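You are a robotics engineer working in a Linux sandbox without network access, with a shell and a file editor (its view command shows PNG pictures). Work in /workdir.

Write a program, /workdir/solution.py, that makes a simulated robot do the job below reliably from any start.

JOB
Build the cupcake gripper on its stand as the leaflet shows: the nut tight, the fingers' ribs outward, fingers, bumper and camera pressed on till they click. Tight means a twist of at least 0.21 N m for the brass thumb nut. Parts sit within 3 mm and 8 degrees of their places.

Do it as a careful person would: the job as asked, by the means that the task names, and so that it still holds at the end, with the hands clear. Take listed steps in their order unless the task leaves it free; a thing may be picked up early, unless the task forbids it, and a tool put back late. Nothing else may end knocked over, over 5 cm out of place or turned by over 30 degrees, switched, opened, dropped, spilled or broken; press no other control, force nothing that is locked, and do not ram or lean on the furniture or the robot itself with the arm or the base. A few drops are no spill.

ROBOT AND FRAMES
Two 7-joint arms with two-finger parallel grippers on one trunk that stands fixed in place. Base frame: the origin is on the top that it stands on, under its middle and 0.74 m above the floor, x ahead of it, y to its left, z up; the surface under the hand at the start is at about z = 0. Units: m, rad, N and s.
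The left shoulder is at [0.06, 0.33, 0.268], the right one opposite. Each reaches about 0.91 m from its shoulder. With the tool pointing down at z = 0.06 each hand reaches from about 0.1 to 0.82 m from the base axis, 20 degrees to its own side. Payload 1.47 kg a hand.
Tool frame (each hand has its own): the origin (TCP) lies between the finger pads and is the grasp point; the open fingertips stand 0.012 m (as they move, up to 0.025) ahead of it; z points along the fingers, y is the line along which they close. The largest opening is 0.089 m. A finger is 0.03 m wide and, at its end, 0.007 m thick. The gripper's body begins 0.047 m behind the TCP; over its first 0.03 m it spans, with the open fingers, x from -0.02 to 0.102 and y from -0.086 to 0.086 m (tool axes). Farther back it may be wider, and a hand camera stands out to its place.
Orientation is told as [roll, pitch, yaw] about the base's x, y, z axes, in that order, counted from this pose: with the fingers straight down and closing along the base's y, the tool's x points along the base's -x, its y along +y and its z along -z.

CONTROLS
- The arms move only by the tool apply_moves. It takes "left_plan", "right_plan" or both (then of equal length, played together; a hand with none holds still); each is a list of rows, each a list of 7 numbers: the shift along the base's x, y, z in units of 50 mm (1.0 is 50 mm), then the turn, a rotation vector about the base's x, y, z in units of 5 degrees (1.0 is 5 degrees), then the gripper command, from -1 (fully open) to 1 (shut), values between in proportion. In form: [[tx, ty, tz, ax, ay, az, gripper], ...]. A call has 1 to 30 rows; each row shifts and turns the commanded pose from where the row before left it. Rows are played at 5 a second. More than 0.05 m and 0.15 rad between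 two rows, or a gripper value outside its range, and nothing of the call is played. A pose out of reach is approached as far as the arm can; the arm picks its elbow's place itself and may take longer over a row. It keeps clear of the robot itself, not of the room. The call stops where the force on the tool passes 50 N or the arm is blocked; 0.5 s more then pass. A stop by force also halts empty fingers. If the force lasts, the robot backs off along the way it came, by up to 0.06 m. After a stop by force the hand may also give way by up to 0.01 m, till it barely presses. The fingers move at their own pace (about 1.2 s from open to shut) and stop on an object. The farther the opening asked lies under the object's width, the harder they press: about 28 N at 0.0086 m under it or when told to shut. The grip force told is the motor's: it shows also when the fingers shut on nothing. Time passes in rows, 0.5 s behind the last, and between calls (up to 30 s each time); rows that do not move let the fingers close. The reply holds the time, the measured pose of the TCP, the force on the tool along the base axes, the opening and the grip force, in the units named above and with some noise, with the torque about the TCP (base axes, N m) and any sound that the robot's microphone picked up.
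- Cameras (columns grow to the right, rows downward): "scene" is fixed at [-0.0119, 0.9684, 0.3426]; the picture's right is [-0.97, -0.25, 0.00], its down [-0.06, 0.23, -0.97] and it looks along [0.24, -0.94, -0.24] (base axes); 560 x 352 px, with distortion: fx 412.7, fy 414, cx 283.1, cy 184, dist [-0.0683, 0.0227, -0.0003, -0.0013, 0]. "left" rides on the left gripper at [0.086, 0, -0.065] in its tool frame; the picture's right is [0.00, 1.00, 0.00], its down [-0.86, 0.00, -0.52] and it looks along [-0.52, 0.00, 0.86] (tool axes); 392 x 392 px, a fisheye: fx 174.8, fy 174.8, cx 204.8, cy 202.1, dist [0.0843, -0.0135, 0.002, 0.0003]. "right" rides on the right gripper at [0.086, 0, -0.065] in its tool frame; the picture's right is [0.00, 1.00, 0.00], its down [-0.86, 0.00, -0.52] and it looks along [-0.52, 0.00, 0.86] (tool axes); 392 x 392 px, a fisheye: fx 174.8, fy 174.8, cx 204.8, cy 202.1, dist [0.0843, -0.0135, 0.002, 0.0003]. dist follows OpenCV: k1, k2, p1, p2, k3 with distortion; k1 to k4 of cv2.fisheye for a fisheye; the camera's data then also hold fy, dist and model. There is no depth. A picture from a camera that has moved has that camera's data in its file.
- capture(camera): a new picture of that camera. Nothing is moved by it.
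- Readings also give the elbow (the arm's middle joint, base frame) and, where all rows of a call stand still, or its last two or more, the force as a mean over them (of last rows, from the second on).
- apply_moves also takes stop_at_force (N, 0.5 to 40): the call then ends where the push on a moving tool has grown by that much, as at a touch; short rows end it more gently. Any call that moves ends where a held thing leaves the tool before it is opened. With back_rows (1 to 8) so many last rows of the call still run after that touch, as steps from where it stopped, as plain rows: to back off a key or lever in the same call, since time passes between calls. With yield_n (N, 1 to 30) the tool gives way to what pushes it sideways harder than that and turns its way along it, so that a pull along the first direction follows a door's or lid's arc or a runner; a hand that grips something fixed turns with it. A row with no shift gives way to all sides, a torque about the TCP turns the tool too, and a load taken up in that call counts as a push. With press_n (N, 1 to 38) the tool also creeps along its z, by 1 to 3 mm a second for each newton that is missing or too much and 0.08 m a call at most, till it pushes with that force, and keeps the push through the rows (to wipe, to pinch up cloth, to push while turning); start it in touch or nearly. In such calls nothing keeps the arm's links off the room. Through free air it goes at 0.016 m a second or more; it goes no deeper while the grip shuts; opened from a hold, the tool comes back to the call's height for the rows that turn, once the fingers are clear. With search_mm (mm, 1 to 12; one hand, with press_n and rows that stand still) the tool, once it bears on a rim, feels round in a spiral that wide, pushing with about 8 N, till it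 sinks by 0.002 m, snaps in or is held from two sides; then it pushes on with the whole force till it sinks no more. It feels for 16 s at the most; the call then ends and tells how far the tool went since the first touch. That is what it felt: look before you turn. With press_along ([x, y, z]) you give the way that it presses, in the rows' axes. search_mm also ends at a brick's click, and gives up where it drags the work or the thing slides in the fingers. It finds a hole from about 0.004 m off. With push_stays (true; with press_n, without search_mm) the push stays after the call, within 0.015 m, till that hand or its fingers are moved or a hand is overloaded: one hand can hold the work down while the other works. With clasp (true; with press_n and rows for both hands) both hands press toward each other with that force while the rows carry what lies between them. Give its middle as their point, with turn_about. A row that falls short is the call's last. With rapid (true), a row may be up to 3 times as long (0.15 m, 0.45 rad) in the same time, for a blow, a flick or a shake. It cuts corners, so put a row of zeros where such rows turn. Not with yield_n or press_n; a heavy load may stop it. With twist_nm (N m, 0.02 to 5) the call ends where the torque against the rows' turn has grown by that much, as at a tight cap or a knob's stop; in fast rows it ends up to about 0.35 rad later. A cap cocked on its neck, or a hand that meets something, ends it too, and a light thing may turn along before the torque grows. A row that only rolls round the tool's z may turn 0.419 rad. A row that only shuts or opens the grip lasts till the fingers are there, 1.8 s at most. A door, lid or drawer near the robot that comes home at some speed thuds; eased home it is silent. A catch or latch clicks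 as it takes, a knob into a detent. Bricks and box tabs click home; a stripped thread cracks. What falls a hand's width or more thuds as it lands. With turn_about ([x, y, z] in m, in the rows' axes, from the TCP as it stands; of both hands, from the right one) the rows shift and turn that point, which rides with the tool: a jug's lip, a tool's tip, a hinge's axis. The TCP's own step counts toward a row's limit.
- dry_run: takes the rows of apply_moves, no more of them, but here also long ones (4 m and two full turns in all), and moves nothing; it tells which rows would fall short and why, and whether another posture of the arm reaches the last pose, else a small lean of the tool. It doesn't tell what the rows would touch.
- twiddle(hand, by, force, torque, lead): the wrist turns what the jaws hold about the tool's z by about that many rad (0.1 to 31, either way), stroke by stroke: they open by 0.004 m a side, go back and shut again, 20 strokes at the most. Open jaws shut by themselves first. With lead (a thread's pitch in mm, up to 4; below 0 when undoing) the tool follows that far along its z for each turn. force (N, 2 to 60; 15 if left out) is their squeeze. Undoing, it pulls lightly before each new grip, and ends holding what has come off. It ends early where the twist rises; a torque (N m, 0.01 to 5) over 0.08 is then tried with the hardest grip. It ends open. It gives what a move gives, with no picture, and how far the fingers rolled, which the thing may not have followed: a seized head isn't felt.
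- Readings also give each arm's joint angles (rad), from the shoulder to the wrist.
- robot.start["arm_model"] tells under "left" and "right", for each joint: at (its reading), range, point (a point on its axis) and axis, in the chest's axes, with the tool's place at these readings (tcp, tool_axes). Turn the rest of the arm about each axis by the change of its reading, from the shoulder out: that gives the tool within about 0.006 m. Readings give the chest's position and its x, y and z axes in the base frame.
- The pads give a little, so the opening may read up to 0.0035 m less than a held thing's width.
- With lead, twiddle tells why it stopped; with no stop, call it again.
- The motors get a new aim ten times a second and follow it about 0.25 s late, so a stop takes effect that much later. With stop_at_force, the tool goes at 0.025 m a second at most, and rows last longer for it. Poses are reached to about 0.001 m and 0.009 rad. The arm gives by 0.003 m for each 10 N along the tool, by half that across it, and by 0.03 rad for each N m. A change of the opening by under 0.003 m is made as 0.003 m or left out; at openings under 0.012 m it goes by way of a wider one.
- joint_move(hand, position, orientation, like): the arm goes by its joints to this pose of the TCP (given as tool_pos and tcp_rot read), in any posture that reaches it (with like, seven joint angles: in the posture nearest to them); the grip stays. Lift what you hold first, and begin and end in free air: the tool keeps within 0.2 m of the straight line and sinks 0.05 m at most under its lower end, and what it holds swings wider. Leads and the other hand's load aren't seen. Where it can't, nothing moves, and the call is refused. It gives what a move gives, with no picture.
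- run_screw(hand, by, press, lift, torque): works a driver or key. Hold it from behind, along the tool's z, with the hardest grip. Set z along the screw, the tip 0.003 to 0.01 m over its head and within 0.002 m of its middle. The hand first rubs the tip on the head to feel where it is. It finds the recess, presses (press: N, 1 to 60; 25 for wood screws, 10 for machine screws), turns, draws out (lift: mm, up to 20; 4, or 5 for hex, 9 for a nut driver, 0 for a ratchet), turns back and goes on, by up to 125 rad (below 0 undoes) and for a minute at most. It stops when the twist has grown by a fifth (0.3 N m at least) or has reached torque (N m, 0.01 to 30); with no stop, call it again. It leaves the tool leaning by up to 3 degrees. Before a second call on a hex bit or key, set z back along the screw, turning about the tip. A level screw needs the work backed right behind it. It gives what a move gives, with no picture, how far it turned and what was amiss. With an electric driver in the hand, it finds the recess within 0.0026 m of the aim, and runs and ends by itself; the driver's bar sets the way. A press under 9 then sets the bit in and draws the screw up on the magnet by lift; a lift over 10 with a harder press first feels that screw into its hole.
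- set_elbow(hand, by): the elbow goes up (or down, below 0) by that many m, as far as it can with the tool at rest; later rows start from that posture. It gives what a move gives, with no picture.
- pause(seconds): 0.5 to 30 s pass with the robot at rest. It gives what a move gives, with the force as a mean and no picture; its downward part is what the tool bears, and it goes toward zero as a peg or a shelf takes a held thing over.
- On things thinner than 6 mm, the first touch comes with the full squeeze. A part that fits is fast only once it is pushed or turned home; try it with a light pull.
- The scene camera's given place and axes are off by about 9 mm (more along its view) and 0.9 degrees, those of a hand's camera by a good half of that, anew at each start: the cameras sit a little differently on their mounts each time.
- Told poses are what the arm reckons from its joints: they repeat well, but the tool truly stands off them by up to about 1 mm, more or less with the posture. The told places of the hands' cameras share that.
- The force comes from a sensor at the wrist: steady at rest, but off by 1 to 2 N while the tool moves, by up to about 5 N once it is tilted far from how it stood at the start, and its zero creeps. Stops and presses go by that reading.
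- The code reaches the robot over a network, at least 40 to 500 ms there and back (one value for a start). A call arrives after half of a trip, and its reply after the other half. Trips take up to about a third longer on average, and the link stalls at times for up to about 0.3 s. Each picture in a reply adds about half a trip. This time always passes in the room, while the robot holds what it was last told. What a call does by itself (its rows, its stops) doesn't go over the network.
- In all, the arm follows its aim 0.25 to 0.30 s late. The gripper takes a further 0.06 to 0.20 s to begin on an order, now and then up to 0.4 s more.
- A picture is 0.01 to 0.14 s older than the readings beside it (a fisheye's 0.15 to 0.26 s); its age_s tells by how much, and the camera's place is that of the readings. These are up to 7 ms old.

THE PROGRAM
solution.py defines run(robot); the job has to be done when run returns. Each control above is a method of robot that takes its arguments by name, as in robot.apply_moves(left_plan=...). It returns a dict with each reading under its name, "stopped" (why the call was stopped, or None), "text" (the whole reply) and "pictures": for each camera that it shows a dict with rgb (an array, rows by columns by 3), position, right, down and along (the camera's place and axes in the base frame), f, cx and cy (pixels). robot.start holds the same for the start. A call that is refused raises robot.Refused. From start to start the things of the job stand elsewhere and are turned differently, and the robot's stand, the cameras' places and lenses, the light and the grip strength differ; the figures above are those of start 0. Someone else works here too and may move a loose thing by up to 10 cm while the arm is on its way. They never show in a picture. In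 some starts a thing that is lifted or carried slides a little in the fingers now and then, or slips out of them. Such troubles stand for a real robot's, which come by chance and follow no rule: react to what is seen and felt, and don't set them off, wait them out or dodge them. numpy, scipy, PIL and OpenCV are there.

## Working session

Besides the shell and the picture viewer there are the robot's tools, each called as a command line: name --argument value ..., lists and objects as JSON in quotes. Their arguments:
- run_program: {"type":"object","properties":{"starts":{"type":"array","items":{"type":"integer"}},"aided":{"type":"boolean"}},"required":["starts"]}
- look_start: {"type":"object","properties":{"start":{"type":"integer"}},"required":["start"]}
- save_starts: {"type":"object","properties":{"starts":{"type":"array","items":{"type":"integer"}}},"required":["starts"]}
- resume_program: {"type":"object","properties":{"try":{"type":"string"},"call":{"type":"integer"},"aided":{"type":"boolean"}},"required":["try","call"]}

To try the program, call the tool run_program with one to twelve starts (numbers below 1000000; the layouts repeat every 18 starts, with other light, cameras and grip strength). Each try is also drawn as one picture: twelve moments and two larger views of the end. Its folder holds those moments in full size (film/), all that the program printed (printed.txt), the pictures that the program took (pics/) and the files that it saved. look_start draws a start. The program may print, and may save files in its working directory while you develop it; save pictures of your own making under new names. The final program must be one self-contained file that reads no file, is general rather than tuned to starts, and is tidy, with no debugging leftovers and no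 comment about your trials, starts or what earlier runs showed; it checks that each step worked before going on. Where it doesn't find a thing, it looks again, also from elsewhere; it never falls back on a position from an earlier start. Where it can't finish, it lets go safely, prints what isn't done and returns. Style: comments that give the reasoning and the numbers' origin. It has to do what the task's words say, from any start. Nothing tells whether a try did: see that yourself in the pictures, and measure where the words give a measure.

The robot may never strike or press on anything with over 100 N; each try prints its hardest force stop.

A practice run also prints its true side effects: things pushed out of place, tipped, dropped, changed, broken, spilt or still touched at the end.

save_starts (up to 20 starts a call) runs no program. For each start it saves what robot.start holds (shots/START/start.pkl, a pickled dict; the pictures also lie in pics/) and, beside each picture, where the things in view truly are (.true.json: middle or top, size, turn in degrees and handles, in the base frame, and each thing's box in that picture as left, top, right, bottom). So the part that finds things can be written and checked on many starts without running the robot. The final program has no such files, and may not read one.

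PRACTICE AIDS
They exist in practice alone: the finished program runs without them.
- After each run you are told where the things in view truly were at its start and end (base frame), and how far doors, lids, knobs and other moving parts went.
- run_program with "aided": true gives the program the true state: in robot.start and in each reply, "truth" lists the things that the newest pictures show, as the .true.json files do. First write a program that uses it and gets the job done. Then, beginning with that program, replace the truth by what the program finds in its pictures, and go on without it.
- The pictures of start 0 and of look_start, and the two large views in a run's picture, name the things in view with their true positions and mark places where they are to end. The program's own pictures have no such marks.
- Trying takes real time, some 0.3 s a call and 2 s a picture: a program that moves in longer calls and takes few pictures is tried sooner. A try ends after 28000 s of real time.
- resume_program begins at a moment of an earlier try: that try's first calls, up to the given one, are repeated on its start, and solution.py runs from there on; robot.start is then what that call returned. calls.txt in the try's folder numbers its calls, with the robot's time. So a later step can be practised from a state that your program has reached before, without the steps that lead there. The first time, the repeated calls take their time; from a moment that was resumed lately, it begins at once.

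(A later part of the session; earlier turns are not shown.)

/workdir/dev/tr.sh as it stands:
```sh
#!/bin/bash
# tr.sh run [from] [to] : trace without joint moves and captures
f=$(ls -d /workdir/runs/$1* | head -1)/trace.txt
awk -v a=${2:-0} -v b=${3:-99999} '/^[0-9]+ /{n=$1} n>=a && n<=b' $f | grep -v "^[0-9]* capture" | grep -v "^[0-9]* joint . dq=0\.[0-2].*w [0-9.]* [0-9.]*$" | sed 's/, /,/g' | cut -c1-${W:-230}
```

```bash
cd /workdir && ls && ls src bak && wc -l src/*.py && cat dev/build.py && cat dev/sum.sh && cat dev/t.sh
```

```text
bak
dev
pics
runs
shots
solution.py
src
start0
tmp
bak:
src_023
src_024
src_026
src_032

src:
00_head.py
10_geometry.py
20_shapes.py
25_kinds.py
30_view.py
35_fit.py
40_finders.py
45_scene.py
50_arm.py
60_plan.py
70_body.py
80_job.py
    13 src/00_head.py
   152 src/10_geometry.py
    78 src/20_shapes.py
   108 src/25_kinds.py
   165 src/30_view.py
   106 src/35_fit.py
   166 src/40_finders.py
   188 src/45_scene.py
   286 src/50_arm.py
   276 src/60_plan.py
   107 src/70_body.py
   565 src/80_job.py
  2210 total
import glob,sys
a=sys.argv[1:]
s=''.join(open(f).read() for f in sorted(glob.glob('/workdir/src/[0-9]*.py')))
if 'final' not in a:
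    res=[x[7:].split(':') for x in a if x.startswith('resume=')]; stop=[x[5:] for x in a if x.startswith('stop=')]
    s+=f"\n\nRESUME={(res[0][0],int(res[0][1])) if res else None!r}\nSTOP={stop[0] if stop else None!r}\n"+open('/workdir/dev/hook.py').read()
    for x in a:
        if x.startswith('extra='): s+=open(x[6:]).read()
compile(s,'solution.py','exec'); open('/workdir/solution.py','w').write(s); print(len(s.splitlines()),'lines')
#!/bin/bash
for d in /workdir/runs/$1*; do echo "== $(basename $d) $(grep -c 'search=' $d/trace.txt) searches; $(grep -c 'out of reach\|REFUSED' $d/trace.txt) short"; cut -c1-${W:-150} $d/printed.txt | sed 's/Trying again: //' | tr '\n' ' '; echo; done
#!/bin/bash
W=330 /workdir/dev/tr.sh $1 $2 $3 | sed 's/ r \[[^]]*\]//; s/Tz [-0-9.]*//; s/the right tool went since the first touch/went/; s/the left tool went since the first touch/went/; s/press_=\[0,0,-1\] //; s/apply //; s/stop_a=/s/; s/ d=\[0.0,0.0,0.0\]//; s/ g=[-0-9.]*//; s/ (right hand)//; s/ (left hand)//; s/hardest press of.*far: [0-9]*//' | grep -v "^[0-9]* joint" | cut -c1-${W:-170}
```

```bash
cd /workdir && cp -r src bak/src_033b && python3 dev/build.py && cat src/80_job.py
```

```text
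2324 lines


# --------------------------------------------------------------------------
# The job
# --------------------------------------------------------------------------

TOUCH = 5           # N; the wrist's reading wanders by 1 to 2 N while the tool moves
TIGHT = 0.30        # N m; 0.21 is asked, and the wrist's reading has some hundredths of noise
NUT_SEAT = 96 * MM  # the disc's top
PITCH = 1.25        # mm, of the M8 stud


class Job:
    def __init__(self, robot):
        self.robot, self.body, self.scene = robot, Body(robot), Scene()
        self.held = None        # (hand, part, pinch, grip)
        self.failed = []        # (hand, tool pose) that turned out not to work
        self.viewed = []        # (hand, tool pose) of the looks of one search
        # An idle arm waits high up, turned so far to its own side that its shoulder's housing is out of the way.
        self.rest = {hand: np.array([arm.azimuth(arm.shoulder + turn(side * 135 * DEG * EZ) @ EX), *IDLE_POSTURE, 0.0])
                     for (hand, arm), side in zip(self.body.arms.items(), (1, -1))}
        self.parked = {hand: self.body.balls(other, self.rest[other]) for hand, other in zip(HANDS, HANDS[::-1])}
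        self.active = None      # the hand that is at work
        self.last_visit = None  # by which the latest part was put on
        self.tight = False

    # ---- getting about

    def room(self, hand):
        body, other = self.body, HANDS[1 - HANDS.index(hand)]
        load = None
        if self.held and self.held[0] == hand:
            load = carried(inverse(self.held[3]), self.held[1].kind.skin)
        return Room(body.arms[hand], self.scene.things(), body.width(hand), load, body.balls(other, body.joints(other)))

    def travel(self, hand, posture):
        if abs(self.body.joints(hand) - posture).max() < 0.01:
            return
        room, way = self.room(hand), [self.body.joints(hand)]
        onward = room.route(way[-1], posture)
        if onward is None:
            way = room.way_out(way[-1])
            onward = room.route(way[-1], posture)
        if onward is None:
            raise Retry(f'the {hand} arm has no free way')
        for stop in [*way[1:], *onward[1:]]:
            stopped = self.body.swing(hand, stop)
            if stopped:
                raise Retry(f'the {hand} arm stopped on its way: {stopped}')

    def park(self, hand):
        if abs(self.body.joints(hand) - self.rest[hand])[:6].max() > 0.1:
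            self.travel(hand, np.r_[self.rest[hand][:6], np.clip(self.body.joints(hand)[6], -2.5, 2.5)])

    def bring(self, hand, posture):
        """One arm works at a time; the other makes way first."""
        self.park(HANDS[1 - HANDS.index(hand)])
        self.active = hand
        try:
            self.travel(hand, posture)
        except Retry:
            self.failed.append((hand, self.body.arms[hand].chain(posture)[0][0]))
            raise

    # ---- looking

    def view(self, hand):
        view = self.body.view(hand)
        if self.held:
            view.own.append(Thing(self.held[1].shape, self.body.tool(self.held[0]) @ inverse(self.held[3])))
        return view

    def look(self, hand):
        view = self.view(hand)
        self.scene.find_board(view)
        self.scene.update(view)
        return view

    def lookout(self, hand, target, distance, yaw, lean=0.0):
        """A posture in which a hand's camera has a free sight of a target, and its cost; or None."""
        arm = self.body.arms[hand]
        outward = unit((target - arm.shoulder) * (1, 1, 0))
        rot = turn(lean * np.cross(outward, EZ)) @ turn(yaw * EZ) @ FINGERS_DOWN
        # The fingers begin 38 degrees to one side of the tool's axis, the lens ends 30 to the other.
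        eye = target + distance * rot @ unit((0.15, 0, -1))
        tool = frame(rot, eye - rot @ CAMERA_AT)
        room = Room(arm, self.scene.things(), OPEN, None, self.parked[hand])
        line = np.linspace(target + 0.06 * unit(eye - target), eye, 25)
        tall = [t for t in room.things if t is not self.scene.stand and t.shape.radius > 0.12]
        if has_failed(self.failed + self.viewed, hand, tool) or room.hand_gaps(tool[None])[0] < 0.03 \
                or gaps(line[None], 0, tall, table=False)[0] < 0.015:
            return None
        q = arm.postures(tool)[:6]
        q = q[room.body_gaps(q) > 0.02] if len(q) else q
        if not len(q):
            return None
        way = np.linalg.norm((q[0] - self.body.joints(hand)) * (1, 1, 1, 1, 0.5, 0.5, 0.2))
        return q[0], arm.strain(q[0]) + 0.5 * way + (hand != self.active)

    def look_at(self, target, distance):
        """Looks at a place from the handiest side that it hasn't lately been looked at from."""
        for lean in np.array([0, 25, -25, 45]) * DEG:
            options = [(*found, hand) for hand in HANDS for yaw in np.arange(0, 360, 45) * DEG
                       for found in [self.lookout(hand, target, distance, yaw, lean)] if found]
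            for posture, _, hand in sorted(options, key=lambda option: option[1])[:3]:
                try:
                    self.bring(hand, posture)
                except Retry:
                    continue
                self.body.set_jaws(hand, max(self.body.asked[hand], 0.06))
                self.viewed.append((hand, self.body.tool(hand)))
                return self.look(hand)
        return None

    def find_stand(self):
        """Finds the stand and the leaflet, and calibrates both hand cameras on the stand's plate."""
        body, scene = self.body, self.scene
        views = [body.view(hand, self.robot.start['pictures'][hand]) for hand in HANDS]
        for centre in self.plate_places(views):
            scene.stand = Thing(Shape(rod(110, (0, 125), 'metal')), flat(*centre[:2], 0))
            scene.leaflet = find_leaflet(views, scene.stand)
            results = []
            for hand in HANDS:
                results.append(self.calibrate_hand(hand, centre, views))
                if results[-1] is None:
                    break
            else:
                break
        else:
            raise GiveUp('the stand was not found')
        places = [plate[:3, 3] for _, plate, _ in results]
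        for hand, (correction, _, _), place in zip(HANDS, results, places):
            body.correction[hand], body.bias[hand] = correction, place - np.mean(places, axis=0)
        views = [body.corrected(view) for view in views]
        scene.stand = Thing(STAND, shifted(bracket_side(*results[0][1:]), -body.bias[HANDS[0]]))
        scene.leaflet = find_leaflet(views, scene.stand) or scene.leaflet
        for view in views:
            scene.find_board(view)
        for view in sorted(views, key=lambda v: v.eye[2]):
            scene.update(view)

    def plate_places(self, views):
        """Likely places of the plate, the best first; when they run out, the table is viewed anew from high up."""
        tried = []
        for target in (None, (0.35, 0), (0.35, 0.3), (0.35, -0.3), (0.6, 0)):
            if target is not None:
                self.scene.stand = None
                options = [(found[0], hand) for hand in HANDS for yaw in np.arange(0, 360, 90) * DEG
                           for found in [self.lookout(hand, np.array([*target, 0]), 0.48, yaw)] if found]
                for posture, hand in options[:1]:
                    self.bring(hand, posture)
                    views.append(self.view(hand))
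            for _, place in sorted((g for view in views for g in plate_guesses(view)), key=lambda g: -g[0]):
                if all(np.linalg.norm(place - other) > 0.06 for other in tried):
                    tried.append(place)
                    yield place

    def calibrate_hand(self, hand, centre, views):
        """Views the plate from all round till the camera's error is known."""
        own = []
        for offset, distance in ((0, 0.24), (30, 0.27), (15, 0.31)):
            # The plate lies to the picture's left and right in turn: in views that only
            # circle it, a roll of the camera looks just like a turn of the plate.
            aims = [(centre + (-1) ** n * 0.055 * turn(yaw * EZ) @ EY, yaw)
                    for n, yaw in enumerate(np.arange(offset, 360, 60) * DEG)]
            found = [self.lookout(hand, aim, distance, yaw) or self.lookout(hand, aim, distance, yaw, 20 * DEG)
                     for aim, yaw in aims]
            postures = sorted((f[0] for f in found if f), key=lambda q: q[6])
            for posture in postures[::1 if self.body.joints(hand)[6] < 0 else -1]:
                try:
                    self.bring(hand, posture)
                except Retry:
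                    continue
                own.append(self.view(hand))
                views.append(own[-1])
                self.scene.leaflet = self.scene.leaflet or find_leaflet(views, self.scene.stand)
            result = calibrate(own, centre)
            if result or not any(hole_grid(hole_spots(view, centre)) for view in own):
                return result
        return None

    def search(self, enough, near, distances=(0.4, 0.28)):
        """Looks over the parts of the table that haven't been seen, near a place first, till
        `enough` holds; then once more over all of it from lower down."""
        scene = self.scene
        from_shoulder = np.min([np.linalg.norm((CELLS - arm.shoulder)[..., :2], axis=-1) for arm in self.body.arms.values()], axis=0)
        worth = np.exp(-np.linalg.norm((CELLS - near)[..., :2], axis=-1) / 0.3) * (from_shoulder < 0.9) * scene.in_range(CELLS)
        for distance in distances:
            if distance != distances[0]:        # what is sought may have been taken for something else from afar
                scene.parts = [p for p in scene.parts if p.fitted or p.seen_from < CLOSE]
            for _ in range(25):
                if enough():
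                    return True
                # Parts lie on the table, so only cells within 0.2 m of some that are known to be of it count.
                wanted = ~scene.seen & (scene.clearance() > 0.015) & ndimage.binary_dilation(scene.bare, iterations=10)
                if not (wanted * worth).any():
                    break
                target = CELLS[np.unravel_index((wanted * blurred(wanted * worth, 4)).argmax(), wanted.shape)]
                self.look_at(target, distance)
                scene.seen |= np.linalg.norm(CELLS - target, axis=-1) < 0.07
            scene.seen[:] = False
        return enough()

    # ---- taking and leaving

    def seats(self, step):
        """The frames in which the step's part may end."""
        name, stand = step.kind.name, self.scene.stand.pose
        hub = next((p.pose for p in self.scene.of_kind(KINDS['hub'], fitted=True)), stand @ flat(0, 0, 45 * DEG))
        quarters = [flat(*hub[:2, 3], yaw_of(hub) + k * 90 * DEG, step.seat) for k in range(4)]
        if name == 'hub':
            return quarters
        if name in ('mount', 'finger'):     # their x axes point outward: tongues in, ribs out
            taken = [p.pose[:3, 3] for p in self.scene.of_kind(step.kind, fitted=True)]
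            slots = [q @ flat(SLOT_RADIUS, 0, 0) for q in quarters]
            return [s for s in slots if all(np.linalg.norm(s[:3, 3] - t) > 0.02 for t in taken)]
        return [stand @ flat(PEG_RADIUS * (name == 'camera'), 0, k * 30 * DEG, step.seat) for k in range(12)]

    def planner(self, part):
        return Planner(self.body.arms, self.parked, self.scene.things(part), self.scene.stand,
                       self.scene.free_spots(part), self.failed)

    def choose(self, step):
        """The next part of a step, seen from close by, and its next move."""
        scene, passed_over = self.scene, []
        self.viewed.clear()

        def candidates():
            return [p for p in scene.of_kind(step.kind, fitted=False) if p not in passed_over]
        while candidates() or (not passed_over and self.search(candidates, scene.stand.middle)):
            part = min(candidates(), key=lambda p: np.linalg.norm(p.middle - scene.stand.pose[:3, 3]) - p.handled)
            for _ in range(3):      # where no move is found, something may have been seen wrongly
                for distance in (0.2, 0.24):
                    if part in scene.parts and part.seen_from > CLOSE:
                        self.look_at(part.middle, distance)
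                move = part in scene.parts and self.planner(part).next_move(part, step, self.seats(step))
                if move:
                    return part, move
                part.seen_from = 1
                scene.forget_doubtful(part)
            if part in scene.parts:
                passed_over.append(part)
        if passed_over and self.failed:
            self.failed.clear()
            raise Retry(f'no untried grip is left for the {step.kind.name}')
        raise GiveUp(f'no {step.kind.name} was found' + (' that a hand can take' if passed_over else ''))

    def take(self, part, move):
        body, visit, hand = self.body, move.take, move.take.hand
        planned = part.pose
        self.bring(hand, visit.first)
        body.set_jaws(hand, visit.opening)
        part.seen_from = max(part.seen_from, CLOSE)     # the look just before the grip always counts
        self.look(hand)
        if part not in self.scene.parts or part.apart(planned) > 4 * MM:
            raise Retry(f'the {part.kind.name} is not where it was')
        way_in, way_out = ([part.pose @ inverse(planned) @ pose for pose in way] for way in (visit.way_in, visit.way_out))
        if self.room(hand).hand_gaps(through(way_in, 5 * MM)).min() < 0.3 * MM:
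            raise Retry(f'there is less room at the {part.kind.name} than it seemed')
        try:
            self.approach(hand, way_in)
            # The jaws centre the part between them; along the pads it stays where it is.
            offset = (inverse(part.pose @ move.grip) @ body.tool(hand))[:3, 3] * (1, 0, 1)
            body.set_jaws(hand, move.pinch.shut)
            if not self.holds(hand, move.pinch):
                self.failed.append((hand, visit.tool))
                raise Retry(f'the jaws shut to {body.width(hand) / MM:.1f} mm on the {part.kind.name}')
        except Retry:
            part.seen_from, part.handled, part.sights = 1, True, []
            part.misses += 1
            if body.width(hand) < 4 * MM or part.misses > 2:        # it may not be there at all: it has to be found anew
                self.scene.parts.remove(part)
            body.set_jaws(hand, visit.opening)
            body.move(hand, *way_in[-2::-1])
            self.look(hand)
            raise
        self.scene.parts.remove(part)
        part.handled, part.sights = True, []
        self.held = hand, part, move.pinch, move.grip @ frame(pos=offset)
        for pose in way_out[1:]:
            body.move(hand, pose)
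            self.check_held()

    def approach(self, hand, way):
        """Goes along a way, ready to stop at a touch; the last 12 mm from a settled pose, and slowly."""
        body, end = self.body, way[-1]
        short = shifted(end, 0.012 * unit(way[-2][:3, 3] - end[:3, 3]))
        stopped = any(body.move(hand, pose, stop_at_force=TOUCH) for pose in way[1:-1]) \
            or body.settle(hand, short, stop_at_force=TOUCH) or body.settle(hand, end, step=3 * MM, stop_at_force=TOUCH)
        if body.off(hand, end) > 2.5 * MM:
            self.failed.append((hand, end))
            raise Retry('the hand touched something on its way in' if stopped else 'the arm fell short')

    def holds(self, hand, pinch):
        """The pads give, so the opening reads up to 5 mm less than the part's width."""
        return not self.is_empty(hand) and pinch.reads - 6 * MM < self.body.width(hand) < pinch.width + 3 * MM

    def is_empty(self, hand):
        """The gentlest grip, along a finger, reads 6 N; jaws that shut on nothing show force too."""
        return self.body.width(hand) < 4 * MM or self.body.squeeze(hand) < 3

    def check_held(self):
        hand, part, pinch, _ = self.held
        if not self.holds(hand, pinch):
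            raise Retry(f'the {part.kind.name} is no longer held as it was')

    def check_slide(self):
        """A part may sit so far along the pads that the hand couldn't feel its way to the hole.
        The hand's camera shows that, but for a part as black as the jaws. So that a misleading
        picture can't go on for ever, each alarm has to be clearer than the last."""
        hand, part, pinch, grip = self.held
        tool = self.body.tool(hand)
        pose = tool @ inverse(grip)
        sight = Sight(self.body.view(hand), Thing(part.shape, pose).middle, part.shape.radius + 0.025,
                      part.kind.paints, self.scene.things(), level=1)
        if 'black' in part.kind.paints or sight.agreement(part.shape, pose)[1] < 0.15:
            return
        seen = refine([sight], part.shape, pose, np.r_[tool[:3, 0], 0, 0, 0][None])[0]
        slide = np.linalg.norm(seen[:3, 3] - pose[:3, 3])
        if slide > (7 + 4 * part.slides) * MM and sight.agreement(part.shape, seen)[0] > 0.85:
            part.slides += 1
            self.held = hand, part, pinch, inverse(seen) @ tool
            raise Retry(f'the {part.kind.name} has slid by {slide / MM:.0f} mm in the jaws')

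    def let_go(self, visit, pose):
        """Opens the jaws on a part that now has that pose, and backs off."""
        hand, part, _, _ = self.held
        self.body.set_jaws(hand, visit.opening)
        self.held, part.pose = None, pose
        self.scene.parts.append(part)
        self.body.move(hand, shifted(self.body.tool(hand), visit.way_out[-1][:3, 3] - visit.tool[:3, 3]))

    def set_down(self, visit, goal):
        """Puts the held part on the table, if a look shows the place still free."""
        body, (hand, part, _, grip) = self.body, self.held
        tool = goal @ grip
        self.bring(hand, visit.first)
        self.look(hand)
        room = self.room(hand)
        if self.is_empty(hand):
            raise Retry(f'the {part.kind.name} has slipped out')
        if gaps(carried(through(visit.way_in), room.points), room.radii, room.things, table=False).min() < 0:
            raise Retry(f'the place for the {part.kind.name} is taken')
        if not body.move(hand, shifted(tool, 8 * MM * EZ), stop_at_force=TOUCH):
            body.move(hand, shifted(tool, -3 * MM * EZ), step=1.5 * MM, stop_at_force=3)
        self.let_go(visit, shifted(goal, (body.tool(hand) - tool)[:3, 3] * (1, 1, 0)))
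        part.seen_from = 0.2
        self.look(hand)

    # ---- fitting

    def put_on(self, step, move):
        """Brings the held part into its place, and sees that it stays there."""
        body, (hand, part, _, grip) = self.body, self.held
        tool, seat = move.goal @ grip, shifted(move.goal, (step.seat - step.depth) * EZ)
        self.bring(hand, move.leave.first)
        try:
            self.check_held()
            body.settle(hand, shifted(tool, (step.rim - step.depth + 8 * MM) * EZ), stop_at_force=TOUCH)
            self.check_slide()
            self.push_home(step, tool)
            if part.kind.name == 'mount':
                self.centre_hub(hand)
            self.let_go(move.leave, seat)
        except Retry:
            body.move(hand, shifted(body.tool(hand), (move.leave.way_in[0] - body.tool(hand))[2, 3] * EZ))
            if step.clicks or not self.is_empty(hand):
                raise
            # A loose fit that leaves the jaws right over its place may well have slid into it.
            body.set_jaws(hand, move.leave.opening)
            if not self.scene.shows_seated(part.kind, seat, body.view(hand)):
                raise
            self.held, part.pose = None, seat
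            self.scene.parts.append(part)
        part.fitted, self.last_visit = True, move.leave
        self.inspect(part, self.look(hand))

    def push_home(self, step, tool):
        """Lowers the held part till it bears. A light push gets it past a chamfer; if that won't
        do, the hand feels round for the hole. A part that clicks is then pushed ever harder."""
        body, hand = self.body, self.held[0]
        feels = [dict(press_n=8), dict(press_n=step.press, search_mm=3), dict(press_n=step.press, search_mm=5)]
        pushes = [dict(press_n=step.press + more) for more in (0, 5, 10)] if step.clicks else []
        body.clicked = False
        body.move(hand, shifted(tool, -MM * EZ), step=2.5 * MM, stop_at_force=4)
        while True:
            if step.clicks and body.clicked:
                return
            down = self.height_left(tool) < 5 * MM      # every rim is 8 mm or more above the depth
            if down and not step.clicks:
                return
            left = pushes if down else feels or pushes
            if not left:
                break
            body.play(hand, np.zeros((6, 6)), press_along=[0, 0, -1], **left.pop(0))
        if step.clicks:     # no click was heard; if it holds against a light pull, it is home all the same
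            home = down and body.move(hand, shifted(body.tool(hand), 4 * MM * EZ), step=MM, stop_at_force=TOUCH)
        else:               # these rims are 13 mm up or more: below that, the part just hangs low in the jaws
            home = self.height_left(tool) < 10 * MM
        if not home:
            raise Retry(f'the {step.kind.name} did not go home')

    def height_left(self, tool):
        """How far the hand still is above the pose that puts its part home."""
        self.check_held()
        off = (self.body.tool(self.held[0]) - tool)[:3, 3]
        if np.linalg.norm(off[:2]) > 8 * MM or off[2] < -6 * MM:
            raise Retry(f'the {self.held[1].kind.name} slid off its place')
        return off[2]

    def centre_hub(self, hand):
        """Feeling for a slot may drag the hub to the end of its play, which is 2.5 mm at the
        mounts. The hand leads it back to the middle by the mount that it still holds."""
        axis, tool = self.scene.stand.pose, self.body.tool(hand)
        x, y, _ = (inverse(axis) @ tool)[:3, 3]
        play, askew = wrap(np.array([np.arctan2(y, x), yaw_of(inverse(axis) @ tool)]) - 45 * DEG, 90 * DEG)
        if abs(play) > 1.2 * DEG:
            place = (axis @ flat(0, 0, -play) @ inverse(axis) @ tool)[:3, 3]
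            self.body.move(hand, frame(turn(-askew * EZ) @ tool[:3, :3], place), step=MM, stop_at_force=TOUCH)

    def inspect(self, part, view):
        """Checks by eye that a fitted part is in its place; if in doubt, from two more sides."""
        for others_left in (2, 1, 0):
            if view is None or self.scene.shows_fitted(part, view):
                return
            view = self.look_at(part.middle, 0.2) if others_left else None
        self.scene.parts.remove(part)
        self.find_lost(part.middle)
        raise Retry(f'the {part.kind.name} did not stay in its place')

    def tighten(self):
        """Runs the nut down with the hand that put it on, and then tries its twist."""
        body, visit, hand = self.body, self.last_visit, self.last_visit.hand
        nut = self.scene.of_kind(KINDS['nut'], fitted=True)[0]
        if body.off(hand, visit.way_out[-1]) > 0.02:
            self.bring(hand, visit.last)
        for _ in range(4):
            # The fingertips end 4 mm above the nut's underside, clear of the disc.
            grip = frame(turn(yaw_of(frame(body.tool(hand)[:3, :3] @ FINGERS_DOWN)) * EZ) @ FINGERS_DOWN,
                         nut.pose[:3, 3] + (4 * MM + tip_ahead(0.029)) * EZ)
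            body.set_jaws(hand, 0.044)
            self.approach(hand, [shifted(grip, 0.05 * EZ), grip])
            for _ in range(4):      # the nut is put on 7 mm above its seat: six turns
                if body.call('twiddle', hand=hand, by=12, force=15, torque=TIGHT, lead=PITCH):
                    break
                nut.pose[2, 3] = max(NUT_SEAT, nut.pose[2, 3] - 12 / (2 * np.pi) * PITCH * MM)
            # On a corner of the nut the pads roll off; the next round then takes it by its flats.
            body.set_jaws(hand, 0)
            resists = body.play(hand, [np.r_[0, 0, 0, -1.5 * DEG * EZ]] * 10, twist_nm=TIGHT - 0.04)
            body.set_jaws(hand, 0.044)
            body.move(hand, shifted(body.tool(hand), 0.07 * EZ))
            if resists and nut.pose[2, 3] < NUT_SEAT + 3 * MM:        # else it has jammed on its way
                self.inspect(nut, self.look(hand))
                self.tight = True
                return
        raise GiveUp('the nut did not get tight')

    # ---- mishaps

    def find_lost(self, place):
        """Looks for a part that fell, till it is found: it would be in the way otherwise."""
        self.scene.seen[:] = False
        self.viewed.clear()
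        self.look_at(place * (1, 1, 0), 0.3)
        self.search(lambda: not self.scene.missing(), place)

    def recover(self):
        """After a mishap: puts down what is still held, or finds what has slipped out."""
        if not self.held:
            return
        body, (hand, part, pinch, grip) = self.body, self.held
        rest = part.kind.rest_of(body.tool(hand) @ inverse(grip))
        places = self.planner(part).places(hand, part.kind, pinch, grip, rest, body.joints(hand))
        for _ in range(12):
            if self.is_empty(hand):
                place, self.held = body.tool(hand)[:3, 3], None
                body.move(hand, shifted(body.tool(hand), 0.06 * EZ), stop_at_force=TOUCH)
                body.set_jaws(hand, 0.06)
                return self.find_lost(place)
            try:
                return self.set_down(*next(places))
            except Retry:
                continue
            except StopIteration:
                break
        raise GiveUp(f'there is no place to put the {part.kind.name} down')

    def fit(self, step):
        """Gets one part of a step into its place."""
        troubles = 0
        for _ in range(30):
            move = None
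            try:
                part, move = self.choose(step)
                self.take(part, move)
                if move.final:
                    return self.put_on(step, move)
                self.set_down(move.leave, move.goal)
            except Retry as trouble:
                print(f'Trying again: {trouble}.')
                troubles += 1
                if move and troubles > 2:       # by now the grip itself may be what brings it about
                    self.failed.append((move.take.hand, move.take.tool))
                self.recover()
        raise GiveUp(f'the {step.kind.name} would not go into its place')

    def survey(self):
        self.find_stand()
        self.search(lambda: not self.scene.missing(), self.scene.stand.middle, [0.4])

    def assemble(self):
        """Takes the leaflet's steps in their order, as far as they aren't done."""
        for step in STEPS:
            while not self.scene.all_fitted(step.kind):
                self.fit(step)
            if step.kind.name == 'nut' and not self.tight:
                self.tighten()

    def look_over(self):
        """A last look at the parts that stand out, in case later work has knocked one off."""
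        self.viewed.clear()
        parts = [part for name in ('bumper', 'finger') for part in self.scene.of_kind(KINDS[name], fitted=True)]
        view = self.look_at(parts[0].middle, 0.22)
        for part in parts:
            self.inspect(part, view)

    def build(self):
        self.survey()
        for _ in range(4):
            try:
                self.assemble()
                return self.look_over()
            except Retry as trouble:
                print(f'Trying again: {trouble}.')
        raise GiveUp('the gripper would not stay together')

    def clear_hands(self):
        """Lowers whatever is still held till it bears, lets go, and takes both arms away."""
        body = self.body
        if self.held:
            hand, self.held = self.held[0], None
            start = body.tool(hand)
            body.move(hand, shifted(start, -start[2, 3] * EZ), stop_at_force=3)
            body.set_jaws(hand, min(OPEN, body.width(hand) + 0.02))
            body.move(hand, start)
        for hand in HANDS:
            try:
                self.park(hand)
            except Retry as trouble:
                print(f'The hand stays where it is: {trouble}.')

    def left_to_do(self):
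        counts = {step.kind.name: step.kind.count - len(self.scene.of_kind(step.kind, fitted=True)) for step in STEPS}
        return [f'fit {count} x {name}' for name, count in counts.items() if count] + ['tighten the nut'] * (not self.tight)


def run(robot):
    job = Job(robot)
    try:
        job.build()
        print('The gripper is built.')
    except (GiveUp, Retry, robot.Refused) as trouble:
        print(f'Not finished, since {trouble}. Left to do: {", ".join(job.left_to_do()) or "check the whole"}.')
    finally:
        job.clear_hands()
```

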